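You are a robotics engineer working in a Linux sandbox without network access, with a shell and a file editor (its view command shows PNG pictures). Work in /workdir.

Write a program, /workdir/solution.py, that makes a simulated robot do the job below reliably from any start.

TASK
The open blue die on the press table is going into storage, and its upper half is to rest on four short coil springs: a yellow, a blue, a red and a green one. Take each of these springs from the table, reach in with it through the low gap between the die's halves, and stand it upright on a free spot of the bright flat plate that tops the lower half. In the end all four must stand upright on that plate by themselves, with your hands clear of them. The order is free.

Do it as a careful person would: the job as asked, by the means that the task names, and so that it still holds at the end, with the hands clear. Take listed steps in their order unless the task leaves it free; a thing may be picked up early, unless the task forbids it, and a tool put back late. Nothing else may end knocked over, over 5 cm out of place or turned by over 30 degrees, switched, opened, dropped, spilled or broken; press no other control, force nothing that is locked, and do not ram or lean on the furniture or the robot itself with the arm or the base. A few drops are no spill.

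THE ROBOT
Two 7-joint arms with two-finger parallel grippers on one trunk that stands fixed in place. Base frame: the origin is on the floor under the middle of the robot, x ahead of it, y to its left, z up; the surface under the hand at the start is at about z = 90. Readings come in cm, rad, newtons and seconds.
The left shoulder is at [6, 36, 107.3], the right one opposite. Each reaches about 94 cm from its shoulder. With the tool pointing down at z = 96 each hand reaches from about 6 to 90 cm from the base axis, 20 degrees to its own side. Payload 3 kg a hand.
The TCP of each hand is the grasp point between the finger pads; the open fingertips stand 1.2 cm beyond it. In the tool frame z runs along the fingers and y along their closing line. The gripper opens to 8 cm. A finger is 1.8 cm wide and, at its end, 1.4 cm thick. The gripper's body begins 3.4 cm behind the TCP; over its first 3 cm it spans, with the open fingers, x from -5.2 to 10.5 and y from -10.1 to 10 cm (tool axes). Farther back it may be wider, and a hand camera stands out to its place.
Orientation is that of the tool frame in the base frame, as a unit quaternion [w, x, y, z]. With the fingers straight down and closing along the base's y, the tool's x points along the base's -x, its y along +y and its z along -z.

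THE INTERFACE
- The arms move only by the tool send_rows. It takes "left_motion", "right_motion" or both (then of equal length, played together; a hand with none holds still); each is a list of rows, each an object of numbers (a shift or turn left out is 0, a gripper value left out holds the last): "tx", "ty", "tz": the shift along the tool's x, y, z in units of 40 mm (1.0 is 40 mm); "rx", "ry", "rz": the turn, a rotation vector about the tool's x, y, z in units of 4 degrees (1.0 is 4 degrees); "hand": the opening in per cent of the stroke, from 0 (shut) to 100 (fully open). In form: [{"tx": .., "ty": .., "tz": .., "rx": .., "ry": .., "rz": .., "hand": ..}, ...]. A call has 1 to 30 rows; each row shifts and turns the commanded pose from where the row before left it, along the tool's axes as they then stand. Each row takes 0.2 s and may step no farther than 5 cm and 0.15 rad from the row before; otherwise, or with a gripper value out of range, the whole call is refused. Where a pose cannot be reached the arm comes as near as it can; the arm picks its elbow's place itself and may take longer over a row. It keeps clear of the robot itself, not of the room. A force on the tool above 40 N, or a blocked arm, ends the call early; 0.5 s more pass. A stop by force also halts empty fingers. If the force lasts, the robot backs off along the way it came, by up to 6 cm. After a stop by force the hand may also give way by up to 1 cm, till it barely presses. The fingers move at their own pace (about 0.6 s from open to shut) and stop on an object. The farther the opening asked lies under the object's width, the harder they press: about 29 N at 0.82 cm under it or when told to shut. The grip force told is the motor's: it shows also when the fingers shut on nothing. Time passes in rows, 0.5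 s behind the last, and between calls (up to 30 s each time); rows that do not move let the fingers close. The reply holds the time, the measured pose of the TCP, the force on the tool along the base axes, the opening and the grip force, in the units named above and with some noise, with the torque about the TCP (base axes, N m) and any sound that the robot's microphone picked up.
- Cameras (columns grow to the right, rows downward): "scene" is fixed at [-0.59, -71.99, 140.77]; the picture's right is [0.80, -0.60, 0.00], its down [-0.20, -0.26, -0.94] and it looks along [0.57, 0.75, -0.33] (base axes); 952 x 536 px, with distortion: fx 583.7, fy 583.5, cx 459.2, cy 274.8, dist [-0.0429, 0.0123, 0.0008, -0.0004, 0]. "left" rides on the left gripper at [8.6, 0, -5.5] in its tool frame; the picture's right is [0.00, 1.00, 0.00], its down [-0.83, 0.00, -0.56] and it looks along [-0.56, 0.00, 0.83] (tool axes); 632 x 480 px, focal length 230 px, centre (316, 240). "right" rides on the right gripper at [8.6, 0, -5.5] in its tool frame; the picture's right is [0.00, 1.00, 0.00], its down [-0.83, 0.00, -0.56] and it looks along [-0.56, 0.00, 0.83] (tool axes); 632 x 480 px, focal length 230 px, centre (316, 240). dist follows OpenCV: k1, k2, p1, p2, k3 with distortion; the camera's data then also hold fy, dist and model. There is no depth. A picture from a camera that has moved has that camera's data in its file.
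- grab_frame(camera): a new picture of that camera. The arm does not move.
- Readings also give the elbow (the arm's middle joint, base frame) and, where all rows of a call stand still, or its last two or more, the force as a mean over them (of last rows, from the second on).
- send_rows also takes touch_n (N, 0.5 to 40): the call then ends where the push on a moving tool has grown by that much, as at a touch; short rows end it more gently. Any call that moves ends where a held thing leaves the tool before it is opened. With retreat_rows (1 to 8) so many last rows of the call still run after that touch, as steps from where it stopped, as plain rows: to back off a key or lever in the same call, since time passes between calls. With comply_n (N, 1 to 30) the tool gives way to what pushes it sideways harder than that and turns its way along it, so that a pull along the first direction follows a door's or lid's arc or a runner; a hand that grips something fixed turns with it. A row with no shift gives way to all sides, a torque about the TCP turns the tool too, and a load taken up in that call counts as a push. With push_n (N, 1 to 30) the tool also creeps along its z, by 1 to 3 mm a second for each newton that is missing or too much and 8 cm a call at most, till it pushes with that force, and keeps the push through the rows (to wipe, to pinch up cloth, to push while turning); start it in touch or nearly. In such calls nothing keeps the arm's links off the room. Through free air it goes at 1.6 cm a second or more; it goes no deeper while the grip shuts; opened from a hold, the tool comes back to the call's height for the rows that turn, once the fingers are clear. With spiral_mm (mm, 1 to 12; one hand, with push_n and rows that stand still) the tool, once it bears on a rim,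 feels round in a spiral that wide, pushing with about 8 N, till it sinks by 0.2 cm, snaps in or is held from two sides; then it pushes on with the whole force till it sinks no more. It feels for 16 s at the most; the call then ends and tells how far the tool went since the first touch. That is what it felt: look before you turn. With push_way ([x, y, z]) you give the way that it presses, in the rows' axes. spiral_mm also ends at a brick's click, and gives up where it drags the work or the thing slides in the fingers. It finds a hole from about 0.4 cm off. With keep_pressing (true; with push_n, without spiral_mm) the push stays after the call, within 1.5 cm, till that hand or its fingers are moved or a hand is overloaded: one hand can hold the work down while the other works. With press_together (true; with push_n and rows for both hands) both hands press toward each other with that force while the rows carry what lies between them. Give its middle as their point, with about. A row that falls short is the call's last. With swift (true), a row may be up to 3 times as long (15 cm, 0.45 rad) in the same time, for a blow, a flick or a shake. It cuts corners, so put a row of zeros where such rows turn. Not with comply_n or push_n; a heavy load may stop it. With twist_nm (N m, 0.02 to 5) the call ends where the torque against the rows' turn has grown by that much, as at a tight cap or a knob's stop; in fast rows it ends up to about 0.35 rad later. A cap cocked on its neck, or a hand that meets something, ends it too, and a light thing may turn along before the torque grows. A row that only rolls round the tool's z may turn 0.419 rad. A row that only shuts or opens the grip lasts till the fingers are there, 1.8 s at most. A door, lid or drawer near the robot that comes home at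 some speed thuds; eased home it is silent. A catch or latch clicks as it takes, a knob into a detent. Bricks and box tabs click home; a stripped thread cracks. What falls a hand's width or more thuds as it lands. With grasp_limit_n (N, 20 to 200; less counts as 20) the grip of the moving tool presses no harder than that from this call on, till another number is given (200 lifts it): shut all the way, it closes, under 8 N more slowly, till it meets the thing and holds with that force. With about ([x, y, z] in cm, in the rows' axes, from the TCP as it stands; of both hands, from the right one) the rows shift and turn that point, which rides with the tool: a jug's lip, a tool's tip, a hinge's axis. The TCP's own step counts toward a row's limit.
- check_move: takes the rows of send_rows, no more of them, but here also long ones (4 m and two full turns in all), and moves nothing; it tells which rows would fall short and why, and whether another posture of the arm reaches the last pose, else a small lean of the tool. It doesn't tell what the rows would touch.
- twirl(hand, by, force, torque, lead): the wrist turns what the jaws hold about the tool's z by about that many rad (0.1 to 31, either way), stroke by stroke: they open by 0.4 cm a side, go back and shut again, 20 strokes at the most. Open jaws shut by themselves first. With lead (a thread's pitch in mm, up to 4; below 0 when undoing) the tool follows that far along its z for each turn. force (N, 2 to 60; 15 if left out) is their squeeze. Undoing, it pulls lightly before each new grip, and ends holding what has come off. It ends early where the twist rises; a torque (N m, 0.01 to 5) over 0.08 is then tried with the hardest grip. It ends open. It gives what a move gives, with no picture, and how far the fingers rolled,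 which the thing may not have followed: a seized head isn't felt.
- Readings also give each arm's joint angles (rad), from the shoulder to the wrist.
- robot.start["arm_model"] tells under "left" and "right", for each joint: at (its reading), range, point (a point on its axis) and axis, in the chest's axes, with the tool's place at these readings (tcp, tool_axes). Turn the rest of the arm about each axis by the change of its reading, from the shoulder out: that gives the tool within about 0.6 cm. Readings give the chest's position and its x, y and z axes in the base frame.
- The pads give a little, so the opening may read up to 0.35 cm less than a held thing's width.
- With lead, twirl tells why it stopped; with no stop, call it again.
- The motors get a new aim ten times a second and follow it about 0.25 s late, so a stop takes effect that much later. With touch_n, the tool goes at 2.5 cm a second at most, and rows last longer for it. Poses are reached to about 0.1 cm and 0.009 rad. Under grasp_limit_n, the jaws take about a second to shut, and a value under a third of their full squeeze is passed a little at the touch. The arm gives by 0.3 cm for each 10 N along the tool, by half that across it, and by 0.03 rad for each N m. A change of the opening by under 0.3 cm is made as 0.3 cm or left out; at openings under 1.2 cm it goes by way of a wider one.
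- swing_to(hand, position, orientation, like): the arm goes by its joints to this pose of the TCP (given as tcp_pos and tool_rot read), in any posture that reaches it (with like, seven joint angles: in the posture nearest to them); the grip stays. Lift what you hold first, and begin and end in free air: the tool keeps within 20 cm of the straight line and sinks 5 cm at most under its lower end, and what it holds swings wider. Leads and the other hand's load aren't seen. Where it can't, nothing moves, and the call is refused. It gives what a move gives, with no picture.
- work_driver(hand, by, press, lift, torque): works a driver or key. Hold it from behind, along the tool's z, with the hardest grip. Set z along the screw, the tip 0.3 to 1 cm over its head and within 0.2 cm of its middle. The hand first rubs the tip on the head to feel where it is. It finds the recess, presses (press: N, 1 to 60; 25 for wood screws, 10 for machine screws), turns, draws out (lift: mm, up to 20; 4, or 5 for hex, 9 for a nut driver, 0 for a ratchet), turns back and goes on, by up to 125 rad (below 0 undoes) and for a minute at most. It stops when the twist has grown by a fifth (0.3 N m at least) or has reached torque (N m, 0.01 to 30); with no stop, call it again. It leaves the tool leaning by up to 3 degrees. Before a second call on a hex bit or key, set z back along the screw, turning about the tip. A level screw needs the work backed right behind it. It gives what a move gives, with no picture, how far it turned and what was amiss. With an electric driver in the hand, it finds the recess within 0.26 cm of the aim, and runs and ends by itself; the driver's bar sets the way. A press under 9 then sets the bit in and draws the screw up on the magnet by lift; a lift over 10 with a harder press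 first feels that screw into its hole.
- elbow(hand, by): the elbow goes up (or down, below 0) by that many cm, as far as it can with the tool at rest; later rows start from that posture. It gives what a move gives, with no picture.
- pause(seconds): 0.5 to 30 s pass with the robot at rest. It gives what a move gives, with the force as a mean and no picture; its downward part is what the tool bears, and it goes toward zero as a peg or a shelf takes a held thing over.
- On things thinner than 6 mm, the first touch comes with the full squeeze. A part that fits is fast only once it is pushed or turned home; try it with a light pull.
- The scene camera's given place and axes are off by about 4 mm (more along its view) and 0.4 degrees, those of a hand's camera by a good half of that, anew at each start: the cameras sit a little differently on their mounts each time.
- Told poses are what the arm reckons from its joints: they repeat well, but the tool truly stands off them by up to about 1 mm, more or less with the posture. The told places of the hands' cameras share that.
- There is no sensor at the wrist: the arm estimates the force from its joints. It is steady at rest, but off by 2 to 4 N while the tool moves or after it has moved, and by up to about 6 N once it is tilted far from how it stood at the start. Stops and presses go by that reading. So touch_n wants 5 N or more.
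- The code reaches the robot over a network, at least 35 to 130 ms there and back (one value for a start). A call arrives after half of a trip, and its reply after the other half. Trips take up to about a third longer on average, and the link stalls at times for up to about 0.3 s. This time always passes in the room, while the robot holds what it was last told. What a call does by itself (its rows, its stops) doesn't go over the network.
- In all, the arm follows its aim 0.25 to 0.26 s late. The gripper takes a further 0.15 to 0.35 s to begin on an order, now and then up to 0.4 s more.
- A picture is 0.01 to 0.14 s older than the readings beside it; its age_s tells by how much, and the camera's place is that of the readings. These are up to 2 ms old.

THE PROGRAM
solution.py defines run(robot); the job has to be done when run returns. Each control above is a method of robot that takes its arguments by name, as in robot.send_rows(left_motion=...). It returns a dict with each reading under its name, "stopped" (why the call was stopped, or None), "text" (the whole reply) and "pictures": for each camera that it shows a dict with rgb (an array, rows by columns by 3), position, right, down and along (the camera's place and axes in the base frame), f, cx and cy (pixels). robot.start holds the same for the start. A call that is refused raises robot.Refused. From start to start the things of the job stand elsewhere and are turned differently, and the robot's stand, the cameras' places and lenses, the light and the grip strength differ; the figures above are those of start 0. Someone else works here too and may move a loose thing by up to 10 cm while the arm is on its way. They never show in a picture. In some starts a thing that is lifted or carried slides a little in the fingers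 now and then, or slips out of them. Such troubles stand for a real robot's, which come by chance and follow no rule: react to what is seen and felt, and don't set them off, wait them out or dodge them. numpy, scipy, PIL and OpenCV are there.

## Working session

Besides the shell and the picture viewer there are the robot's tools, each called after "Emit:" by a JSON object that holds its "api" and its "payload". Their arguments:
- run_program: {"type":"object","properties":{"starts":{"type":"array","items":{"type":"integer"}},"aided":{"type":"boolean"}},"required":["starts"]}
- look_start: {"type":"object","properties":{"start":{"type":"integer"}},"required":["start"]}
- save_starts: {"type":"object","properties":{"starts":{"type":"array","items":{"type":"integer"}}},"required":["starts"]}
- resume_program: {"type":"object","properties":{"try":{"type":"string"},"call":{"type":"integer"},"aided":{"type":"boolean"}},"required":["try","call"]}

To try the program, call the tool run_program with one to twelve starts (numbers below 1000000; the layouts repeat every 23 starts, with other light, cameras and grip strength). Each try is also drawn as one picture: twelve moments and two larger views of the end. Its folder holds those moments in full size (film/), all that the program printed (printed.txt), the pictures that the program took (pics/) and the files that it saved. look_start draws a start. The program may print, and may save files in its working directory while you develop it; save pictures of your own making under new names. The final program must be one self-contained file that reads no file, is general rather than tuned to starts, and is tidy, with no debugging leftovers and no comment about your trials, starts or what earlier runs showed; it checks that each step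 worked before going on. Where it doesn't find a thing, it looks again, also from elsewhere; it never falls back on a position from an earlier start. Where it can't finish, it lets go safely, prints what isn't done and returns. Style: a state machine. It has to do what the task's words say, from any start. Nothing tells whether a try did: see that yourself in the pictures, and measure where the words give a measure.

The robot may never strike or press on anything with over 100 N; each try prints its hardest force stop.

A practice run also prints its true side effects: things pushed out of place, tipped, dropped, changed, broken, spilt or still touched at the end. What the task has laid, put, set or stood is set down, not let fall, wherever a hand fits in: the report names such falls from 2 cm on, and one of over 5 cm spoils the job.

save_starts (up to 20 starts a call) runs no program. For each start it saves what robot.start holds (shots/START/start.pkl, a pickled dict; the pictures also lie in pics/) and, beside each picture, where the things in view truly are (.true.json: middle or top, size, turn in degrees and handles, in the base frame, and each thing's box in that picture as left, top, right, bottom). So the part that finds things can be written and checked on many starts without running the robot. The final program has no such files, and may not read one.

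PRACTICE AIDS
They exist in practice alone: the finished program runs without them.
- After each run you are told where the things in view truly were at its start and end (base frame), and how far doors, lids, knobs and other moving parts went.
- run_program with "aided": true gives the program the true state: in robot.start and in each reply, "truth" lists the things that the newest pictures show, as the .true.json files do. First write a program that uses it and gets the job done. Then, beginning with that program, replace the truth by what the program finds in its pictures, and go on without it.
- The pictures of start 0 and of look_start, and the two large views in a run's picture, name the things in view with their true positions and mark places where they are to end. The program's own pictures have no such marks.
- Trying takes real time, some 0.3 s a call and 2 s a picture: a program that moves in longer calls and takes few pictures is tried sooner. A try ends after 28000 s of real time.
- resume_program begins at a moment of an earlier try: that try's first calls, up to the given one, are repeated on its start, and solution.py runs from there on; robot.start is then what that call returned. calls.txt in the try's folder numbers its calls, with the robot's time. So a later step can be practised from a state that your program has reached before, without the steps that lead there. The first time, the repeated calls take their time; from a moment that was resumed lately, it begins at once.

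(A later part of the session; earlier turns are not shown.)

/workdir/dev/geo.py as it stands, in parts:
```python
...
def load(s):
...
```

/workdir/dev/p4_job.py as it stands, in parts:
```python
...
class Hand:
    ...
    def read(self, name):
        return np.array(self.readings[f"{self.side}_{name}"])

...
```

```bash
cd /workdir; ls runs | tail -30; ls runs/034_start122; cat runs/034_start122/printed.txt; cat dev/shim.py; cat dev/lib.py
```

```text
021_start154
021_start155
021_start156
021_start157
021_start158
021_start159
022_start153
023_start153
024_start153
025_start151
026_start131
027_start151
028_start131
029_start153
030_start153
031_start131
032_start151
033_start131
034_start114
034_start116
034_start117
034_start121
034_start122
034_start125
034_start133
034_start137
034_start141
034_start143
034_start151
034_start153
calls.txt
film
film.png
log.pkl
pics
printed.txt
solution.py
trace.txt
Trouble: the right hand did not arrive, stopped in row 5 (right hand): the held thing left the tool.
Trouble: the right hand did not arrive, stopped in row 6 (right hand): the held thing left the tool.
Trouble: the right hand did not arrive, stopped in row 8 (right hand): the held thing left the tool.
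Trouble: the yellow spring has slid in the fingers.
Trouble: there is no room round the green spring.
Not on the plate: red.


# ---- development logging
import pickle as _pk
np.set_printoptions(precision=2, suppress=True, linewidth=220)
_LOG = []
_JOB = [None]
_F = [None]


def _p(*a):
    if _F[0] is None:
        _F[0] = open("trace.txt", "w")
    _print(*a, file=_F[0], flush=True)


import builtins as _b
_print = _b.print


def print(*a):
    _p("##", *a)
    _print(*a)


class _Spy:
    def __init__(self, robot):
        self._r = robot
        self.start = robot.start
        self.Refused = robot.Refused
        self.n = 0

    def __getattr__(self, name):
        def call(**kw):
            r = getattr(self._r, name)(**kw)
            self.n += 1
            job = _JOB[0]
            if name == "grab_frame":
                cam = kw["camera"]
                p = r["pictures"][cam]
                p["truth"] = r.get("truth")
                hand = [h for h in job.hands if h.side == cam]
                hand = hand[0] if hand else job.hands[0]
                rec = dict(n=self.n, state=job._state, colour=job.colour, side=cam, pos=hand.pose.pos, rot=hand.pose.rot, width=hand.width, truth=r.get("truth"),
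                           pic={k: v for k, v in p.items() if k not in ("rgb", "truth")}, png=cv2.imencode(".png", p["rgb"][..., ::-1])[1].tobytes())
                _LOG.append(rec)
                s = ""
                for t in r.get("truth") or []:
                    if t["name"] == "short die spring":
                        d = np.array(t["centre"]) - hand.pose.pos
                        s += " | %s t%d" % (np.array(t["centre"]), t["tilt"])
                        if np.linalg.norm(d) < 5:
                            s += " IN%s" % (LEVEL @ (hand.pose.rot.T @ d))
                _p("   %3d look %s%s" % (self.n, cam, s))
            else:
                side = kw.get("hand") or ("left" if "left_motion" in kw else "right")
                R = rotation_of(r[side + "_tool_rot"])
                _p("   %3d %-9s %s t=%.1f %s yaw %.0f pitch %.1f q %s w %.2f F %s %s" % (
                    self.n, name, side[0], r["t"], np.array(r[side + "_tcp_pos"]), np.degrees(np.arctan2(R[1, 2], R[0, 2])), -np.degrees(np.arcsin(np.clip(R[2, 2], -1, 1))),
                    np.array(r[side + "_joint angles"]), r[side + "_gripper_width"], np.array(r[side + "_ft_force"]), (r["stopped"] or "").split(";")[0].replace("the force on the tool changed by as much as was asked","TOUCH")),
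                    ("LIKE-OFF %.2f" % np.abs(np.array(r[side + "_joint angles"]) - kw["like"]).max()) if name == "swing_to" and np.abs(np.array(r[side + "_joint angles"]) - kw["like"]).max() > 0.15 else "",
                    " ".join(l for l in r["text"].split("\n") if "sound" in l or "heard" in l or "short" in l and "spring" not in l))
            return r
        return call


def run(robot):
    if "TRUTH0" in globals():
        TRUTH0[0] = robot.start.get("truth")
    job = _JOB[0] = Job(_Spy(robot))
    job._state = None
    for name in STATE_NAMES if "STATE_NAMES" in globals() else "survey search choose approach take carry enter place put_down recover finish".split():
        def wrap(f, name=name):
            def g():
                job._state = name
                if "HELD" in globals():
                    HELD[0] = job.colour if name in ("lift", "carry", "enter", "set_down") else None
                _p("==", name, job.colour, "missing", sorted(job.missing), {c: "%s%s" % (s.centre, "" if s.axis[2] > 0.9 else s.axis) for c, s in job.springs.items() if name in ("choose", "take") and (name == "choose" or c == job.colour)})
                return f()
            return g
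        setattr(job, name, wrap(getattr(job, name)))
    try:
        job.run()
    finally:
        _pk.dump(dict(log=_LOG, truth=robot.start.get("truth")), open("log.pkl", "wb"))


_te = top_evidence


def top_evidence(view, spring):
    e = _te(view, spring)
    _p("       evidence %.1f seat %s" % (e, LEVEL @ view.pose.rot.T @ (spring.centre - view.pose.pos)))
    return e
import sys,time,glob,pickle;sys.path.insert(0,'/workdir/dev')
exec(''.join(open('/workdir/dev/'+f).read() for f in ('p1_model.py','p2_plan.py','p3_vision.py')))
import geo,logs,mont
np.set_printoptions(precision=2,suppress=True,linewidth=220)
def rot_of(q): return Rotation.from_quat(np.roll(q,-1)).as_matrix()
def start_views(d): return [View(d['pictures'][c],Pose(np.array(d[c+'_tcp_pos']),rot_of(d[c+'_tool_rot'])),d[c+'_gripper_width']) for c in ('right','left')]
def rec_view(r): return View(r['pic'],Pose(r['pos'],r['rot']),r['width'])
```

```bash
cd /workdir; cut -c1-220 runs/034_start122/trace.txt | head -150
```

```text
== survey None missing ['blue', 'green', 'red', 'yellow'] {}
     1 send_rows r t=5.2 [ 25.03 -57.9  135.07] yaw 108 pitch 89.6 q [ 0.52 -1.03 -0.53  1.92 -0.53  2.13 -0.07] w 7.99 F [ 1.3 -0.5  0.4]   
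     2 send_rows r t=6.4 [ 25.04 -57.88 135.07] yaw -146 pitch 89.6 q [ 0.52 -1.03 -0.52  1.92 -0.53  2.13 -0.07] w 5.98 F [ 0.5 -1.2  1.9]   
     3 send_rows l t=9.6 [ 25.03  57.87 135.24] yaw 45 pitch 89.8 q [-0.01 -0.82 -0.4   1.96 -0.31  1.95 -0.41] w 7.99 F [ 1.9 -1.   0.6]   
     4 send_rows l t=10.8 [ 25.07  57.88 135.22] yaw 45 pitch 89.8 q [-0.01 -0.82 -0.4   1.96 -0.31  1.95 -0.41] w 5.98 F [ 1.7 -0.4  0.7]   
== choose None missing [] {'yellow': '[35.73 34.15 93.2 ]', 'blue': '[36.05 14.43 93.2 ]', 'red': '[36.36 -3.34 93.2 ]', 'green': '[ 37.47 -19.87  93.2 ]'}
== approach blue missing [] {}
     5 swing_to  r t=22.9 [ 28.58   4.4  139.8 ] yaw -45 pitch 5.5 q [-0.3  -0.38  1.54  1.63 -1.07  2.   -0.76] w 5.98 F [0.9 0.2 1.5]   
     6 swing_to  r t=25.5 [ 35.41  14.44 109.17] yaw -0 pitch 30.1 q [-0.14  0.78  1.7   2.17 -1.77  1.71 -1.08] w 5.98 F [1.9 0.7 1.1]   
     7 send_rows r t=26.9 [ 35.5   14.47 101.68] yaw -0 pitch 30.0 q [-0.04  0.81  1.53  2.22 -1.85  1.68 -0.96] w 5.98 F [3.1 0.1 0.8]   
     8 look right | [36.1 34.2 93.2] t0 | [ 38.  -19.5  93.2] t0 | [36.5 14.6 93.2] t0 | [36.9 -3.1 93.2] t0
     9 send_rows r t=31.3 [35.87 14.48 93.25] yaw -0 pitch 30.0 q [ 0.08  0.89  1.33  2.22 -1.96  1.67 -0.85] w 5.98 F [2.8 0.  0.2]   
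== take blue missing [] {'blue': '[36.41 14.55 93.2 ]'}
    10 send_rows r t=33.0 [35.84 14.49 93.26] yaw 0 pitch 30.2 q [ 0.07  0.89  1.33  2.22 -1.97  1.66 -0.85] w 3.84 F [ 3.1  1.  -0.6]   
    11 look right | [36.1 34.2 93.2] t0 | [ 38.  -19.5  93.2] t0 | [36.5 14.6 93.2] t0 IN[ 0.66  0.11 -0.06] | [36.9 -3.1 93.2] t0
       evidence 14.0 seat [ 0.64  0.05 -0.75]
    12 send_rows r t=34.1 [35.72 14.57 96.21] yaw -0 pitch 30.2 q [ 0.04  0.86  1.4   2.22 -1.92  1.67 -0.89] w 3.84 F [ 1.5  0.3 -2.2]   
== carry blue missing [] {}
    13 send_rows r t=36.4 [47.8  10.26 96.25] yaw -5 pitch 29.7 q [-0.15  0.87  1.35  2.16 -2.02  1.54 -0.98] w 3.84 F [ 2.2  0.1 -0.3]   
    14 look right | [36.1 34.2 93.2] t0 | [ 38.  -19.5  93.2] t0 | [48.5 10.3 96.2] t0 IN[ 0.69  0.1  -0.05] | [36.9 -3.1 93.2] t0
       evidence 13.0 seat [ 0.64  0.06 -0.74]
== enter blue missing [] {}
    15 send_rows r t=37.9 [ 47.81  10.14 103.86] yaw -5 pitch 29.8 q [-0.25  0.78  1.5   2.14 -1.9   1.54 -1.08] w 0.00 F [ 2.2 -0.5  0.6] stopped in row 5 (right hand): the held thing left the tool  
## Trouble: the right hand did not arrive, stopped in row 5 (right hand): the held thing left the tool.
== recover blue missing [] {}
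    16 send_rows r t=39.2 [ 47.8   10.15 103.89] yaw -5 pitch 29.8 q [-0.25  0.78  1.5   2.14 -1.9   1.54 -1.08] w 6.02 F [ 1.7 -0.5  0.9]   
    17 send_rows r t=41.4 [ 47.74  10.18 118.62] yaw -5 pitch 29.9 q [-0.39  0.7   1.78  2.01 -1.73  1.58 -1.32] w 6.02 F [ 2.  -1.1 -1.4]   
== choose blue missing ['blue'] {'yellow': '[36.1  34.05 93.2 ]', 'blue': '[ 48.41  10.09 103.86]', 'red': '[36.77 -2.87 93.2 ]', 'green': '[ 37.47 -19.87  93.2 ]'}
== search blue missing ['blue'] {}
    18 swing_to  r t=43.0 [ 32.13   8.01 119.97] yaw -0 pitch 30.3 q [-0.55  0.69  2.17  2.26 -1.55  1.72 -1.22] w 6.02 F [ 2.9 -1.2 -0.3]   
    19 look right | [36.1 34.2 93.2] t0 | [ 38.  -19.5  93.2] t0 | [40.4 12.9 91.8] t90 | [36.9 -3.1 93.2] t0
== choose blue missing [] {'yellow': '[36.17 33.88 93.2 ]', 'blue': '[40.29 12.81 91.85][-0.32  0.95 -0.  ]', 'red': '[36.77 -2.87 93.2 ]', 'green': '[ 37.78 -19.28  93.2 ]'}
== approach red missing [] {}
    20 swing_to  r t=52.6 [ 36.19  -2.68 109.18] yaw -20 pitch 30.0 q [-0.7   0.71  2.09  2.49 -1.5   1.81 -0.89] w 6.02 F [1.9 0.5 0.4]   
    21 send_rows r t=53.9 [ 36.21  -2.71 101.73] yaw -20 pitch 29.8 q [-0.59  0.62  1.88  2.53 -1.54  1.7  -0.75] w 6.02 F [2.1 0.1 1. ]   
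    22 look right | [36.1 34.2 93.2] t0 | [ 38.  -19.5  93.2] t0 | [40.4 12.9 91.8] t90 | [36.9 -3.1 93.2] t0
    23 send_rows r t=58.4 [36.17 -2.92 93.21] yaw -20 pitch 30.3 q [-0.32  0.58  1.52  2.55 -1.62  1.6  -0.58] w 6.02 F [ 2.6 -0.9  1.3]   
== take red missing [] {'red': '[36.82 -3.14 93.2 ]'}
    24 send_rows r t=59.8 [36.18 -2.93 93.21] yaw -20 pitch 30.4 q [-0.32  0.58  1.52  2.55 -1.62  1.6  -0.58] w 3.60 F [ 2.5 -1.   1.2]   
    25 look right | [36.1 34.2 93.2] t0 | [ 38.  -19.5  93.2] t0 | [40.4 12.9 91.8] t90 | [37.  -3.1 93.2] t0 IN[ 0.83  0.12 -0.  ]
       evidence 9.6 seat [ 0.75  0.05 -0.64]
    26 send_rows r t=60.9 [36.32 -2.87 96.19] yaw -20 pitch 29.9 q [-0.43  0.56  1.66  2.55 -1.58  1.61 -0.64] w 3.57 F [ 2.  -0.2 -2.1]   
== carry red missing [] {}
    27 send_rows r t=62.7 [40.33  1.59 98.98] yaw -15 pitch 29.8 q [-0.39  0.57  1.59  2.42 -1.67  1.55 -0.79] w 0.00 F [2.7 0.4 0. ] stopped in row 6 (right hand): the held thing left the tool  
## Trouble: the right hand did not arrive, stopped in row 6 (right hand): the held thing left the tool.
== recover red missing [] {}
    28 send_rows r t=64.0 [40.31  1.58 98.99] yaw -15 pitch 29.8 q [-0.39  0.57  1.6   2.42 -1.67  1.54 -0.79] w 6.02 F [ 3.2 -0.2  0.7]   
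    29 send_rows r t=65.8 [ 40.37   1.55 109.24] yaw -15 pitch 30.0 q [-0.64  0.62  1.94  2.37 -1.58  1.64 -0.99] w 6.02 F [1.8 0.2 0.9]   
== choose red missing ['red'] {'yellow': '[36.17 33.88 93.2 ]', 'blue': '[40.29 12.81 91.85][-0.32  0.95 -0.  ]', 'red': '[40.91  1.44 98.98]', 'green': '[ 37.88 -19.26  93.2 ]'}
== search red missing ['red'] {}
    30 swing_to  r t=67.0 [ 32.15   8.   120.04] yaw 0 pitch 30.3 q [-0.55  0.69  2.17  2.26 -1.55  1.72 -1.22] w 6.02 F [ 2.1 -1.8 -0.1]   
    31 look right | [36.1 34.2 93.2] t0 | [ 38.  -19.5  93.2] t0 | [40.4 12.9 91.8] t90 | [37.6 -2.4 93.2] t0
    32 swing_to  r t=69.2 [ 32.24  31.6  119.95] yaw 40 pitch 29.9 q [ 0.09  0.9   1.65  1.8  -1.95  1.21 -1.69] w 6.02 F [ 1.3 -0.6 -1.3]   
    33 look right | [36.1 34.2 93.2] t0 | [ 38.  -19.5  93.2] t0 | [40.4 12.9 91.8] t90 | [37.6 -2.4 93.2] t0
    34 swing_to  r t=71.9 [ 32.42 -15.5  120.03] yaw -60 pitch 30.0 q [-0.93  0.69  2.36  2.28 -1.01  2.33 -0.63] w 6.02 F [ 1.1 -0.6  1. ]   
    35 look right | [36.1 34.2 93.2] t0 | [ 38.  -19.5  93.2] t0 | [40.4 12.9 91.8] t90 | [37.6 -2.4 93.2] t0
    36 swing_to  r t=74.3 [ 45.16  17.98 120.04] yaw -0 pitch 29.8 q [-0.09  0.78  1.67  1.83 -1.81  1.65 -1.39] w 6.02 F [ 2.3 -0.6 -0.1]   
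    37 look right | [36.1 34.2 93.2] t0 | [ 38.  -19.5  93.2] t0 | [40.4 12.9 91.8] t90 | [37.6 -2.4 93.2] t0
    38 swing_to  r t=76.6 [ 45.18  -2.04 120.01] yaw 0 pitch 29.9 q [-0.93  0.92  2.2   2.4  -1.75  1.55 -1.42] w 6.02 F [ 1.5 -0.6  0.5]   
    39 look right | [36.1 34.2 93.2] t0 | [ 38.  -19.5  93.2] t0 | [40.4 12.9 91.8] t90 | [37.6 -2.4 93.2] t0
    40 swing_to  r t=79.8 [ 28.48   4.4  139.84] yaw -45 pitch 5.8 q [-0.29 -0.37  1.54  1.63 -1.07  2.   -0.76] w 6.02 F [2.7 1.1 0.2]   
    41 swing_to  r t=83.8 [ 25.05 -57.8  135.19] yaw -104 pitch 89.5 q [ 0.15 -0.88 -0.45  1.95 -0.38  1.99 -0.31] w 6.02 F [1.5 0.4 1.1]   
== choose red missing ['red'] {'yellow': '[35.95 34.1  93.2 ]', 'blue': '[40.1  12.96 91.85][-0.34  0.94  0.  ]', 'red': '[40.91  1.44 98.98]', 'green': '[ 37.82 -19.68  93.2 ]'}
== search red missing ['red'] {}
    42 swing_to  l t=87.8 [ 28.54  -4.38 139.76] yaw 45 pitch 5.8 q [-0.29 -0.37  1.54  1.63 -1.07  2.   -0.77] w 5.98 F [-3.7  1.2 -4.9]   
    43 swing_to  l t=90.3 [ 32.31   7.65 120.02] yaw 40 pitch 30.1 q [-0.76  0.67  2.32  2.28 -1.19  2.18 -0.83] w 5.98 F [-1.4  1.2 -4. ]   
    44 look left | [36.1 34.2 93.2] t0 | [ 38.  -19.5  93.2] t0 | [40.4 12.9 91.8] t90 | [37.6 -2.4 93.2] t0
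    45 swing_to  l t=92.4 [ 32.13 -16.02 119.98] yaw 0 pitch 30.0 q [-0.1   0.73  1.86  2.02 -1.67  1.84 -1.23] w 5.98 F [-1.9  2.4 -3. ]   
    46 look left | [36.1 34.2 93.2] t0 | [ 38.  -19.5  93.2] t0 | [40.4 12.9 91.8] t90 | [37.6 -2.4 93.2] t0
    47 swing_to  l t=95.8 [ 45.31  17.66 120.02] yaw 40 pitch 29.9 q [-1.19  0.82  2.34  2.4  -1.47  1.96 -1.11] w 5.98 F [-2.1 -0.3 -3.2]   
    48 look left | [36.1 34.2 93.2] t0 | [ 38.  -19.5  93.2] t0 | [40.4 12.9 91.8] t90 | [37.6 -2.4 93.2] t0
    49 swing_to  l t=97.5 [ 45.12  -1.97 119.99] yaw 0 pitch 30.1 q [-0.77  0.87  2.11  2.3  -1.76  1.59 -1.4 ] w 5.98 F [-2.3  1.8 -3.9]   
    50 look left | [36.1 34.2 93.2] t0 | [ 38.  -19.5  93.2] t0 | [40.4 12.9 91.8] t90 | [37.6 -2.4 93.2] t0
    51 swing_to  l t=100.9 [ 35.34 -39.61 119.97] yaw -40 pitch 29.9 q [ 0.39  1.07  1.56  1.43 -2.06  1.22 -1.85] w 5.98 F [-1.3  0.5 -2.3]   
    52 look left | [36.1 34.2 93.2] t0 | [ 38.  -19.5  93.2] t0 | [40.4 12.9 91.8] t90 | [37.6 -2.4 93.2] t0
    53 swing_to  l t=104.2 [ 28.58  -4.41 139.79] yaw 45 pitch 5.8 q [-0.3  -0.37  1.55  1.63 -1.07  2.   -0.77] w 5.98 F [-2.8  0.7 -5.1]   
    54 swing_to  l t=108.2 [ 25.    57.83 135.19] yaw 117 pitch 89.7 q [ 0.15 -0.88 -0.45  1.95 -0.38  1.99 -0.31] w 5.98 F [ 0.7 -1.1  1. ]   
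== choose red missing ['red'] {'yellow': '[35.88 34.72 93.2 ]', 'blue': '[40.37 13.64 91.85][-0.32  0.95 -0.  ]', 'red': '[40.91  1.44 98.98]', 'green': '[ 37.71 -19.32  93.2 ]'}
== search red missing ['red'] {}
    55 swing_to  r t=112.4 [ 28.6    4.39 139.77] yaw -45 pitch 5.8 q [-0.31 -0.26  1.64  1.62 -1.15  2.09 -0.73] w 6.02 F [ 2.4 -1.1  0.9]   
    56 swing_to  r t=114.7 [ 32.17   7.98 119.99] yaw 0 pitch 30.2 q [-0.55  0.69  2.17  2.27 -1.55  1.72 -1.22] w 6.02 F [ 2.9 -1.   0.1]   
    57 look right | [36.1 34.2 93.2] t0 | [ 38.  -19.5  93.2] t0 | [40.4 12.9 91.8] t90 | [37.6 -2.4 93.2] t0
    58 swing_to  r t=116.8 [ 32.26  31.67 119.99] yaw 40 pitch 29.9 q [ 0.09  0.9   1.65  1.8  -1.94  1.21 -1.69] w 6.02 F [ 0.5  0.2 -1.5]   
    59 look right | [36.1 34.2 93.2] t0 | [ 38.  -19.5  93.2] t0 | [40.4 12.9 91.8] t90 | [37.6 -2.4 93.2] t0
    60 swing_to  r t=119.6 [ 32.46 -15.45 120.03] yaw -60 pitch 30.2 q [-0.93  0.69  2.36  2.28 -1.01  2.33 -0.64] w 6.02 F [ 2.3  0.2 -0.4]   
    61 look right | [36.1 34.2 93.2] t0 | [ 38.  -19.5  93.2] t0 | [40.4 12.9 91.8] t90 | [37.6 -2.4 93.2] t0
    62 swing_to  r t=122.0 [ 45.14  17.99 119.99] yaw -0 pitch 29.9 q [-0.1   0.78  1.67  1.83 -1.81  1.65 -1.39] w 6.02 F [ 1.2 -0.9 -0.2]   
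    63 look right | [36.1 34.2 93.2] t0 | [ 38.  -19.5  93.2] t0 | [40.4 12.9 91.8] t90 | [37.6 -2.4 93.2] t0
    64 swing_to  r t=124.3 [ 45.15  -2.03 120.03] yaw -0 pitch 29.9 q [-0.93  0.92  2.2   2.4  -1.75  1.55 -1.43] w 6.02 F [ 3.1 -0.5  0. ]   
    65 look right | [36.1 34.2 93.2] t0 | [ 38.  -19.5  93.2] t0 | [40.4 12.9 91.8] t90 | [37.6 -2.4 93.2] t0
    66 swing_to  r t=127.5 [ 28.52   4.42 139.76] yaw -45 pitch 6.0 q [-0.29 -0.37  1.54  1.63 -1.06  2.   -0.76] w 6.02 F [ 1.7 -0.7 -0.1]   
    67 swing_to  r t=131.5 [ 25.05 -57.86 135.17] yaw -0 pitch 89.9 q [ 0.15 -0.88 -0.45  1.95 -0.38  1.99 -0.31] w 6.02 F [0.5 1.4 2.2]   
== choose red missing ['red'] {'yellow': '[35.99 34.06 93.2 ]', 'blue': '[40.08 12.93 91.85][-0.33  0.94  0.  ]', 'red': '[40.91  1.44 98.98]', 'green': '[ 37.83 -19.62  93.2 ]'}
== search red missing ['red'] {}
    68 swing_to  l t=135.8 [ 28.56  -4.4  139.81] yaw 45 pitch 5.5 q [-0.3  -0.25  1.64  1.63 -1.17  2.09 -0.72] w 5.98 F [-3.3  2.4 -6. ]   
    69 swing_to  l t=138.1 [ 32.33   7.68 120.04] yaw 40 pitch 30.1 q [-0.76  0.67  2.33  2.28 -1.19  2.18 -0.83] w 5.98 F [-1.5  0.7 -3.6]   
    70 look left | [36.1 34.2 93.2] t0 | [ 38.  -19.5  93.2] t0 | [40.4 12.9 91.8] t90 | [37.6 -2.4 93.2] t0
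    71 swing_to  l t=140.3 [ 32.18 -16.01 120.01] yaw 0 pitch 29.9 q [-0.1   0.73  1.86  2.02 -1.67  1.84 -1.23] w 5.98 F [-3.   4.3 -2.8]   
    72 look left | [36.1 34.2 93.2] t0 | [ 38.  -19.5  93.2] t0 | [40.4 12.9 91.8] t90 | [37.6 -2.4 93.2] t0
    73 swing_to  l t=143.7 [ 45.24  17.61 120.02] yaw 40 pitch 29.8 q [-1.19  0.82  2.34  2.4  -1.47  1.96 -1.11] w 5.98 F [-2.2  0.4 -3.2]   
    74 look left | [36.1 34.2 93.2] t0 | [ 38.  -19.5  93.2] t0 | [40.4 12.9 91.8] t90 | [37.6 -2.4 93.2] t0
    75 swing_to  l t=145.4 [ 45.16  -2.06 119.99] yaw 0 pitch 30.0 q [-0.77  0.87  2.11  2.3  -1.76  1.59 -1.4 ] w 5.98 F [-2.   1.9 -4.4]   
    76 look left | [36.1 34.2 93.2] t0 | [ 38.  -19.5  93.2] t0 | [40.4 12.9 91.8] t90 | [37.6 -2.4 93.2] t0
    77 swing_to  l t=148.7 [ 35.26 -39.66 119.94] yaw -40 pitch 30.4 q [ 0.39  1.07  1.55  1.43 -2.05  1.22 -1.85] w 5.98 F [-1.6  0.5 -1.4]   
    78 look left | [36.1 34.2 93.2] t0 | [ 38.  -19.5  93.2] t0 | [40.4 12.9 91.8] t90 | [37.6 -2.4 93.2] t0
    79 swing_to  l t=152.0 [ 28.56  -4.38 139.74] yaw 44 pitch 5.7 q [-0.28 -0.37  1.53  1.64 -1.07  2.   -0.76] w 5.98 F [-3.5 -0.9 -4.3]   
    80 swing_to  l t=156.0 [ 24.99  57.8  135.22] yaw 90 pitch 89.7 q [ 0.15 -0.88 -0.45  1.95 -0.38  1.99 -0.31] w 5.98 F [-0.2 -1.7  1.6]   
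== choose red missing ['red'] {'yellow': '[35.83 34.69 93.2 ]', 'blue': '[40.32 13.62 91.85][-0.31  0.95  0.  ]', 'red': '[40.91  1.44 98.98]', 'green': '[ 37.66 -19.28  93.2 ]'}
== approach green missing ['red'] {}
    81 swing_to  r t=167.2 [ 28.52   4.39 139.78] yaw -45 pitch 5.9 q [-0.3  -0.26  1.64  1.62 -1.15  2.09 -0.72] w 6.02 F [ 3.2 -1.2  1.9]   
    82 swing_to  r t=169.5 [ 37.34 -18.81 109.18] yaw -60 pitch 30.1 q [-1.01  0.71  2.17  2.49 -1.15  2.09 -0.58] w 6.02 F [ 1.5 -0.2  1.8]   
    83 send_rows r t=170.9 [ 37.39 -18.81 101.74] yaw -60 pitch 29.9 q [-0.93  0.61  1.98  2.56 -1.18  1.92 -0.47] w 6.02 F [ 2.1 -0.1  2.7]   
    84 look right | [36.1 34.2 93.2] t0 | [ 38.  -19.5  93.2] t0 | [40.4 12.9 91.8] t90 | [37.6 -2.4 93.2] t0
    85 send_rows r t=175.2 [ 37.64 -18.91  93.24] yaw -60 pitch 30.0 q [-0.67  0.49  1.61  2.59 -1.23  1.71 -0.34] w 6.02 F [2.  0.5 1.4]   
== take green missing ['red'] {'green': '[ 37.91 -19.53  93.2 ]'}
    86 send_rows r t=176.9 [ 37.65 -18.88  93.25] yaw -60 pitch 30.1 q [-0.68  0.49  1.61  2.59 -1.23  1.7  -0.34] w 3.60 F [2.1 0.1 1.1]   
    87 look right | [36.1 34.2 93.2] t0 | [ 38.1 -19.5  93.2] t0 IN[ 0.76  0.08 -0.05] | [40.4 12.9 91.8] t90 | [37.6 -2.4 93.2] t0
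       evidence 10.0 seat [ 0.8  -0.06 -0.6 ]
    88 send_rows r t=178.1 [ 37.62 -19.04  96.17] yaw -60 pitch 29.9 q [-0.8   0.52  1.77  2.59 -1.2   1.77 -0.39] w 3.60 F [ 1.5  1.1 -0.7]   
== carry green missing ['red'] {}
    89 send_rows r t=180.1 [41.12 -8.7  99.02] yaw -41 pitch 29.8 q [-0.57  0.45  1.67  2.45 -1.35  1.65 -0.61] w 0.00 F [ 1.6 -1.3  1.2] stopped in row 8 (right hand): the held thing left the tool  
## Trouble: the right hand did not arrive, stopped in row 8 (right hand): the held thing left the tool.
== recover green missing ['red'] {}
    90 send_rows r t=181.5 [41.14 -8.72 99.02] yaw -41 pitch 29.8 q [-0.58  0.45  1.67  2.45 -1.36  1.65 -0.61] w 6.02 F [ 1.3 -0.6  1.2]   
    91 send_rows r t=183.3 [ 41.08  -8.67 109.28] yaw -41 pitch 30.0 q [-0.83  0.56  2.04  2.38 -1.33  1.85 -0.79] w 6.02 F [ 1.5  0.  -0.6]   
== choose green missing ['green', 'red'] {'yellow': '[35.83 34.69 93.2 ]', 'blue': '[40.32 13.62 91.85][-0.31  0.95  0.  ]', 'red': '[40.91  1.44 98.98]', 'green': '[41.57 -9.09 99.02]'}
== search green missing ['green', 'red'] {}
    92 swing_to  r t=184.8 [ 32.18   8.04 119.98] yaw -0 pitch 30.3 q [-0.55  0.68  2.16  2.26 -1.55  1.72 -1.22] w 6.02 F [ 2.8  0.2 -0.5]   
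    93 look right | [36.1 34.2 93.2] t0 | [40.5 -7.7 91.8] t90 | [40.4 12.9 91.8] t90 | [37.6 -2.4 93.2] t0
== choose green missing ['red'] {'yellow': '[36.16 33.87 93.2 ]', 'blue': '[40.25 12.72 91.85][-0.3   0.95  0.  ]', 'red': '[40.91  1.44 98.98]', 'green': '[40.07 -7.81 91.85][0.14 0.99 0.  ]'}
== approach yellow missing ['red'] {}
    94 swing_to  r t=193.5 [ 35.67  33.46 109.24] yaw 40 pitch 30.0 q [ 0.2   0.85  1.33  1.78 -2.01  0.99 -1.52] w 6.02 F [ 1.5  0.3 -1. ]   
    95 send_rows r t=194.8 [ 35.7   33.52 101.61] yaw 40 pitch 30.0 q [ 0.25  0.92  1.23  1.8  -2.16  0.98 -1.4 ] w 6.02 F [ 2.6 -1.2 -0.3]   
    96 look right | [36.1 34.2 93.2] t0 | [40.5 -7.7 91.8] t90 | [40.4 12.9 91.8] t90 | [37.6 -2.4 93.2] t0
    97 send_rows r t=199.2 [35.68 33.76 93.23] yaw 40 pitch 30.0 q [ 0.32  1.03  1.11  1.78 -2.31  0.98 -1.29] w 6.02 F [ 2.  0. -1.]   
== take yellow missing ['red'] {'yellow': '[36.06 34.15 93.2 ]'}
    98 send_rows r t=201.2 [35.67 33.76 93.24] yaw 40 pitch 30.0 q [ 0.32  1.03  1.11  1.78 -2.31  0.98 -1.29] w 3.88 F [ 2.1 -0.2 -0.8]   
    99 look right | [36.1 34.2 93.2] t0 IN[ 0.61  0.06 -0.04] | [40.5 -7.7 91.8] t90 | [40.4 12.9 91.8] t90 | [37.6 -2.4 93.2] t0
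       evidence 33.3 seat [ 0.56  0.1  -0.71]
   100 send_rows r t=202.2 [35.59 33.72 96.26] yaw 40 pitch 30.0 q [ 0.31  0.98  1.15  1.79 -2.24  0.98 -1.32] w 4.01 F [ 1.4 -2.1 -1. ]   
== carry yellow missing ['red'] {}
   101 send_rows r t=206.1 [47.68 10.34 98.99] yaw -5 pitch 29.9 q [-0.12  0.67  1.3   2.15 -1.86  1.4  -0.97] w 3.81 F [ 2.1  0.1 -0.2]   
   102 look right | [48.3 12.1 93.7] t26 | [40.5 -7.7 91.8] t90 | [40.4 12.9 91.8] t90 | [37.6 -2.4 93.2] t0
## Trouble: the yellow spring has slid in the fingers.
== recover yellow missing ['red'] {}
   103 send_rows r t=206.7 [47.75 10.27 99.01] yaw -5 pitch 29.9 q [-0.13  0.67  1.3   2.15 -1.86  1.4  -0.97] w 0.00 F [ 1.5 -0.2 -0.7] stopped in row 1 (right hand): the held thing left the tool  
   104 send_rows r t=208.1 [47.75 10.27 99.01] yaw -5 pitch 29.9 q [-0.13  0.67  1.3   2.15 -1.86  1.4  -0.97] w 6.05 F [ 1.5 -0.2 -0.7]   
   105 send_rows r t=209.8 [ 47.71  10.25 109.22] yaw -5 pitch 29.9 q [-0.32  0.53  1.52  2.11 -1.7   1.36 -1.14] w 6.05 F [2.6 0.2 0.4]   
== choose yellow missing ['red', 'yellow'] {'yellow': '[48.35 10.22 99.01]', 'blue': '[40.25 12.72 91.85][-0.3   0.95  0.  ]', 'red': '[40.91  1.44 98.98]', 'green': '[40.07 -7.81 91.85][0.14 0.99 0.  ]'}
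== search yellow missing ['red', 'yellow'] {}
```

```bash
cd /workdir; cat dev/logs.py dev/mont.py; cat > /tmp/a1.py <<'E'
exec(open('/workdir/dev/lib.py').read())
d=pickle.load(open('/workdir/runs/034_start122/log.pkl','rb'))
L={r['n']:r for r in d['log']}
ims=[]
for n in (22,31,35,39,44,84):
    r=L[n]; im=cv2.imdecode(np.frombuffer(r['png'],np.uint8),1); ims.append(im)
cv2.imwrite('/tmp/a1.png',np.vstack([np.hstack(ims[:3]),np.hstack(ims[3:])]))
E
python3 /tmp/a1.py
```

```text
import pickle,cv2,numpy as np,glob
def recs(run):
    L=pickle.load(open(f'/workdir/runs/{run}/log.pkl','rb'))['log']
    for r in L:
        r['pic']['rgb']=cv2.imdecode(np.frombuffer(r['png'],np.uint8),1)[...,::-1].copy()
    return L
import cv2,sys,numpy as np
def mont(files,cols,scale=1.0,labels=None):
    ims=[cv2.imread(f) if isinstance(f,str) else f for f in files]
    ims=[cv2.resize(i,None,fx=scale,fy=scale,interpolation=cv2.INTER_AREA if scale<1 else cv2.INTER_CUBIC) for i in ims]
    h=max(i.shape[0] for i in ims);w=max(i.shape[1] for i in ims)
    rows=(len(ims)+cols-1)//cols
    o=np.zeros((rows*h,cols*w,3),np.uint8)
    for k,i in enumerate(ims):
        r,c=divmod(k,cols);o[r*h:r*h+i.shape[0],c*w:c*w+i.shape[1]]=i
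        if labels: cv2.putText(o,str(labels[k]),(c*w+4,r*h+16),0,0.55,(0,255,255),1)
    return o
```

View /tmp/a1.png

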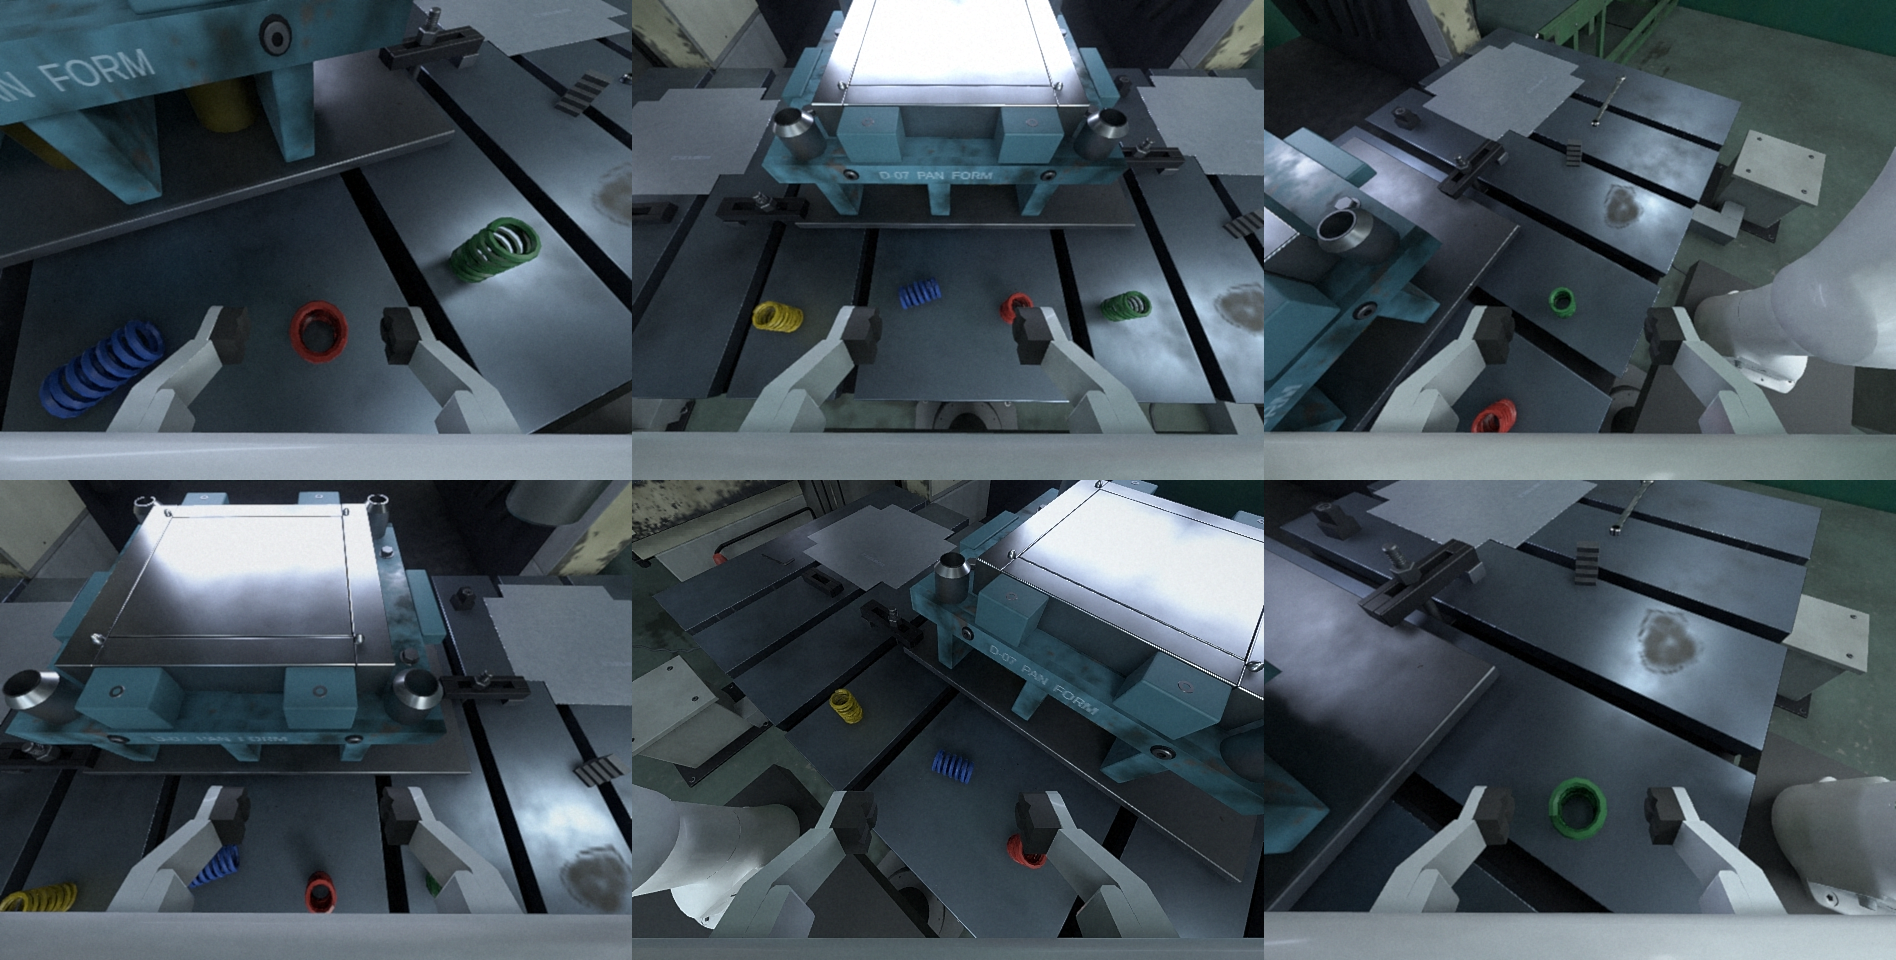

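```bash
cd /workdir; cat /tmp/dr2.py; python3 /tmp/dr2.py 034; cat runs/034_start125/printed.txt; grep -n -B12 -A8 "left the tool" runs/034_start125/trace.txt | cut -c1-200 | tail -60
```

```text
import glob,re,numpy as np,sys,pickle
rows=[]
for d in sorted(sum([glob.glob('/workdir/runs/%s_start*'%p) for p in sys.argv[1:]],[])):
    try: L=open(d+'/trace.txt').read().split('\n')
    except Exception: continue
    state=None;w=None;seat=None;pitch0=None
    for i,l in enumerate(L):
        if l.startswith('=='): state,col=l.split()[1:3]
        m=re.match(r'\s+\d+ (\w+) +(\w) t=([\d.]+) \[([^\]]*)\] yaw (\S+) pitch (\S+) .* w ([\d.]+)',l)
        if 'seat' in l: seat=l.split('seat')[1].strip()
        if m and state=='take' and pitch0 is None: pitch0=float(m[6])
        if l.startswith('== approach'): pitch0=None
        if m and 'left the tool' in l:
            p=np.array(m[4].split(),float);after=None
            for k in L[i:]:
                if k.startswith('== choose') and "'%s'"%col not in k.split('{')[0]:
                    after=re.search(r"'%s': '([^']*)'"%col,k)[1];break
            if p[2]>103 and abs(float(m[6])-30)<2:
                if after:
                    q=np.array(re.match(r'\[([^\]]*)\]',after)[1].split(),float);res='%s d=%s'%('UP ' if after.count('[')==1 else 'lie',np.round(q[:2]-p[:2],1))
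                else: res='LOST'
                rows.append((w,'%s w %.2f took at %.0f seat %s h %.0f %s'%(d.split('/')[-1],w,pitch0,seat,p[2]-93.2,res)))
        elif m: w=float(m[7])
for r in sorted(rows): print(r[1])
034_start125 w 3.58 took at 30 seat [ 0.68  0.   -0.05] h 21 LOST
034_start143 w 3.58 took at 30 seat [ 0.6   0.24 -0.56] h 10 lie d=[-0.4 -0.8]
034_start143 w 3.58 took at 30 seat [ 0.94 -0.11 -0.79] h 22 UP  d=[ 0.9 -0.3]
034_start153 w 3.59 took at 30 seat [ 0.61  0.16 -0.24] h 10 UP  d=[0.4 0.3]
034_start141 w 3.62 took at 30 seat [ 0.78 -0.02 -0.57] h 13 UP  d=[0.6 0.1]
034_start117 w 3.84 took at 30 seat [ 0.68 -0.18 -0.38] h 25 UP  d=[-2.7  0.9]
034_start122 w 3.84 took at 30 seat [ 0.64  0.06 -0.74] h 11 lie d=[-7.5  2.7]
034_start141 w 3.84 took at 30 seat [ 0.56  0.01 -0.75] h 14 UP  d=[ 0.5 -0. ]
034_start141 w 3.84 took at 30 seat [ 0.57 -0.02 -0.16] h 23 UP  d=[0.8 0.3]
034_start114 w 3.88 took at 30 seat [ 0.74  0.   -1.14] h 25 lie d=[1.  8.8]
Trouble: the blue spring has slid in the fingers.
Trouble: the yellow spring has slid in the fingers.
Trouble: the right hand did not arrive, stopped in row 10 (right hand): the held thing left the tool.
Not on the plate: yellow.
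130-    84 look right | [44.4  7.6 93.2] t0 | [ 75.2  15.2 114.2] t0 | [ 75.3   1.3 114.2] t0 | [ 78.8   8.3 114.2] t0
131-    85 send_rows r t=208.7 [43.63  7.59 93.24] yaw 0 pitch 29.9 q [-0.25  0.92  1.4   2.35 -2.11  1.56 -0.93] w 5.98 F [ 1.7 -0.1  0.7]   
132-== take yellow missing [] {'yellow': '[44.29  7.62 93.2 ]'}
133-    86 send_rows r t=210.4 [43.64  7.6  93.15] yaw 0 pitch 30.3 q [-0.25  0.92  1.4   2.34 -2.11  1.56 -0.93] w 3.58 F [0.1 1.4 0.4]   
134-    87 look right | [44.4  7.6 93.2] t0 IN[ 0.76 -0.    0.05] | [ 75.2  15.2 114.2] t0 | [ 75.3   1.3 114.2] t0 | [ 78.8   8.3 114.2] t0
135-       evidence 19.5 seat [ 0.69 -0.02 -0.06]
136-    88 send_rows r t=211.5 [43.7   7.61 96.23] yaw -1 pitch 29.7 q [-0.29  0.9   1.48  2.34 -2.06  1.58 -0.97] w 3.58 F [ 1.6  0.5 -2.9]   
137-== carry yellow missing [] {}
138-    89 send_rows r t=213.3 [52.98  7.98 96.19] yaw 1 pitch 30.3 q [-0.31  0.95  1.38  2.17 -2.17  1.42 -1.11] w 3.58 F [ 1.6  1.  -2.4]   
139-    90 look right | [53.8  8.  96.3] t0 IN[0.82 0.01 0.11] | [ 75.2  15.2 114.2] t0 | [ 75.3   1.3 114.2] t0 | [ 78.8   8.3 114.2] t0
140-       evidence 20.8 seat [ 0.68  0.   -0.05]
141-== enter yellow missing [] {}
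142:    91 send_rows r t=216.0 [ 53.05   7.94 114.14] yaw 1 pitch 30.3 q [-0.5   0.84  1.74  2.09 -1.92  1.44 -1.39] w 0.00 F [ 1.2  0.9 -0.1] stopped in row 10 (right hand): the held thing left the t
143:## Trouble: the right hand did not arrive, stopped in row 10 (right hand): the held thing left the tool.
144-== recover yellow missing [] {}
145-    92 send_rows r t=217.4 [ 53.02   7.97 114.14] yaw 1 pitch 30.3 q [-0.5   0.84  1.74  2.09 -1.92  1.44 -1.38] w 5.98 F [0.9 1.  0.4]   heard: thud, thud
146-    93 send_rows r t=218.6 [ 53.03   7.9  118.6 ] yaw 1 pitch 30.3 q [-0.52  0.82  1.8   2.04 -1.86  1.46 -1.45] w 5.98 F [0.2 0.2 0.3]   
147-== choose yellow missing ['yellow'] {'yellow': '[ 53.65   7.95 114.14]', 'blue': '[ 75.2    1.26 114.2 ]', 'red': '[ 78.6    8.31 114.2 ]', 'green': '[ 75.    15.26 114.2 ]'}
148-== search yellow missing ['yellow'] {}
149-    94 swing_to  r t=219.9 [ 37.41   7.72 120.  ] yaw 0 pitch 29.7 q [-0.6   0.7   2.1   2.24 -1.63  1.64 -1.28] w 5.98 F [1.6 0.6 0.6]   
150-    95 look right | [23.  13.4  1.8] t90 | [ 75.2  15.2 114.2] t0 | [ 75.3   1.3 114.2] t0 | [ 78.8   8.3 114.2] t0
151-    96 swing_to  r t=222.4 [ 37.09  31.52 120.02] yaw 20 pitch 29.9 q [ 0.26  0.88  1.54  1.62 -1.93  1.48 -1.56] w 5.98 F [ 1.1 -0.5  1.2]   
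```

```bash
cd /workdir; cat runs/034_start151/printed.txt; grep -n -B6 -A8 "not to be seen" runs/034_start151/trace.txt | cut -c1-200 | head -70
```

```text
Trouble: the right hand did not arrive, stopped in row 7 (right hand): the held thing left the tool.
Trouble: the yellow spring has slid in the fingers.
Trouble: the yellow spring has slid in the fingers.
Trouble: the red spring is not to be seen.
Trouble: the red spring is not to be seen.
Trouble: the red spring is not to be seen.
Trouble: the right hand did not arrive, stopped in row 7 (right hand): the held thing left the tool.
All four springs stand on the plate.
153-    98 swing_to  l t=219.2 [ 28.52  -4.42 139.81] yaw 45 pitch 5.6 q [-0.29 -0.37  1.54  1.64 -1.07  2.   -0.76] w 5.98 F [ 1.9 -3.   0. ]   
154-    99 swing_to  l t=221.9 [ 35.06  -3.96 121.93] yaw -0 pitch 30.3 q [-0.67  0.83  2.26  2.33 -1.61  1.76 -1.3 ] w 5.98 F [ 0.5 -0.6 -1.2]   
155-   100 swing_to  l t=223.4 [ 55.88   4.33 109.03] yaw 0 pitch 44.8 q [-0.84  1.06  1.84  2.26 -1.81  1.4  -1.56] w 5.98 F [-1.9 -0.3 -0.2]   
156-   101 send_rows l t=224.7 [ 55.87   4.3  109.05] yaw 0 pitch 44.8 q [-0.84  1.06  1.84  2.26 -1.81  1.39 -1.56] w 7.97 F [-0.6 -1.1 -0.5]   
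157-   102 send_rows l t=226.1 [ 55.84   4.28 101.58] yaw -0 pitch 45.2 q [-0.81  1.07  1.68  2.31 -1.94  1.32 -1.45] w 7.97 F [-0.1 -0.4  0.1]   
158-   103 look left | [ 75.   10.1 114.2] t0 | [ 74.8  -4.  114.2] t0 | [ 78.4   3.  114.2] t0 | [56.7  4.3 91.8] t90
159:## Trouble: the red spring is not to be seen.
160-== recover red missing ['red'] {}
161-   104 send_rows l t=227.7 [ 55.97   4.38 108.94] yaw 0 pitch 45.0 q [-0.84  1.06  1.83  2.26 -1.81  1.39 -1.56] w 7.97 F [ 0.   0.2 -0.9]   
162-== choose red missing ['red'] {'yellow': '[ 74.97  10.   114.2 ]', 'blue': '[ 78.47   3.   114.2 ]', 'red': '[56.81  4.33 91.85][-0.  1. -0.]', 'green': '[ 74.97  -4.   114.2 ]'}
163-== search red missing ['red'] {}
164-   105 swing_to  l t=229.4 [ 37.35   2.74 120.05] yaw 20 pitch 29.8 q [-0.71  0.8   2.24  2.33 -1.51  1.99 -1.1 ] w 7.97 F [ 1.  -1.3 -0.6]   
165-   106 look left | [ 75.   10.1 114.2] t0 | [ 74.8  -4.  114.2] t0 | [ 78.4   3.  114.2] t0 | [56.7  4.3 91.8] t90
166-== choose red missing [] {'yellow': '[ 74.97  10.   114.2 ]', 'blue': '[ 78.47   3.   114.2 ]', 'red': '[56.56  4.51 91.85][-0.05  1.    0.  ]', 'green': '[ 74.97  -4.   114.2 ]'}
167-== approach red missing [] {}
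168-   107 swing_to  l t=231.9 [ 55.59   4.45 109.08] yaw 3 pitch 45.1 q [-0.82  1.09  1.85  2.26 -1.82  1.46 -1.53] w 7.97 F [-0.2  0.  -1.1]   
169-   108 send_rows l t=233.4 [ 55.66   4.43 101.5 ] yaw 3 pitch 45.0 q [-0.79  1.11  1.69  2.31 -1.95  1.4  -1.43] w 7.97 F [-0.1 -0.7  0.4]   
170-   109 look left | [ 75.   10.1 114.2] t0 | [ 74.8  -4.  114.2] t0 | [ 78.4   3.  114.2] t0 | [56.7  4.3 91.8] t90
171:## Trouble: the red spring is not to be seen.
172-== recover red missing ['red'] {}
173-   110 send_rows l t=235.2 [ 55.65   4.53 108.98] yaw 3 pitch 45.1 q [-0.82  1.09  1.85  2.26 -1.82  1.46 -1.53] w 7.97 F [ 0.4  0.9 -1. ]   
174-== choose red missing ['red'] {'yellow': '[ 74.97  10.   114.2 ]', 'blue': '[ 78.47   3.   114.2 ]', 'red': '[56.56  4.51 91.85][-0.05  1.    0.  ]', 'green': '[ 74.97  -4.   114.2 ]'}
175-== search red missing ['red'] {}
176-   111 swing_to  l t=236.8 [ 37.28   2.72 119.97] yaw 20 pitch 29.9 q [-0.71  0.8   2.24  2.33 -1.51  1.99 -1.1 ] w 7.97 F [ 0.3 -0.9 -1. ]   
177-   112 look left | [ 75.   10.1 114.2] t0 | [ 74.8  -4.  114.2] t0 | [ 78.4   3.  114.2] t0 | [56.7  4.3 91.8] t90
178-== choose red missing [] {'yellow': '[ 74.97  10.   114.2 ]', 'blue': '[ 78.47   3.   114.2 ]', 'red': '[56.5   4.56 91.85][-0.02  1.    0.  ]', 'green': '[ 74.97  -4.   114.2 ]'}
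179-== approach red missing [] {}
180-   113 swing_to  l t=239.3 [ 55.63   4.5  109.07] yaw 2 pitch 45.0 q [-0.83  1.1   1.85  2.27 -1.83  1.46 -1.55] w 7.97 F [-0.1  0.2 -1.1]   
181-   114 send_rows l t=240.7 [ 55.51   4.51 101.49] yaw 1 pitch 44.9 q [-0.81  1.13  1.7   2.33 -1.97  1.39 -1.45] w 7.97 F [ 0.6 -0.2 -0.3]   
182-   115 look left | [ 75.   10.1 114.2] t0 | [ 74.8  -4.  114.2] t0 | [ 78.4   3.  114.2] t0 | [56.7  4.3 91.8] t90
183:## Trouble: the red spring is not to be seen.
184-== recover red missing ['red'] {}
185-   116 send_rows l t=242.6 [ 55.55   4.56 109.1 ] yaw 2 pitch 45.0 q [-0.84  1.09  1.85  2.27 -1.82  1.44 -1.55] w 7.97 F [-0.2 -1.7 -1.4]   
186-== choose red missing ['red'] {'yellow': '[ 74.97  10.   114.2 ]', 'blue': '[ 78.47   3.   114.2 ]', 'red': '[56.5   4.56 91.85][-0.02  1.    0.  ]', 'green': '[ 74.97  -4.   114.2 ]'}
187-== search red missing ['red'] {}
188-   117 swing_to  l t=244.2 [ 37.35   2.76 120.05] yaw 20 pitch 30.2 q [-0.71  0.81  2.25  2.33 -1.5   1.99 -1.11] w 7.97 F [ 0.7 -1.1 -0.8]   
189-   118 look left | [ 75.   10.1 114.2] t0 | [ 74.8  -4.  114.2] t0 | [ 78.4   3.  114.2] t0 | [56.7  4.3 91.8] t90
190-== choose red missing [] {'yellow': '[ 74.97  10.   114.2 ]', 'blue': '[ 78.47   3.   114.2 ]', 'red': '[56.62  4.44 91.85][-0.01  1.    0.  ]', 'green': '[ 74.97  -4.   114.2 ]'}
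191-   119 swing_to  l t=248.0 [ 28.54  -4.44 139.86] yaw 45 pitch 5.8 q [-0.29 -0.37  1.54  1.63 -1.07  2.   -0.77] w 7.97 F [ 1.8 -2.6  0.1]   
```

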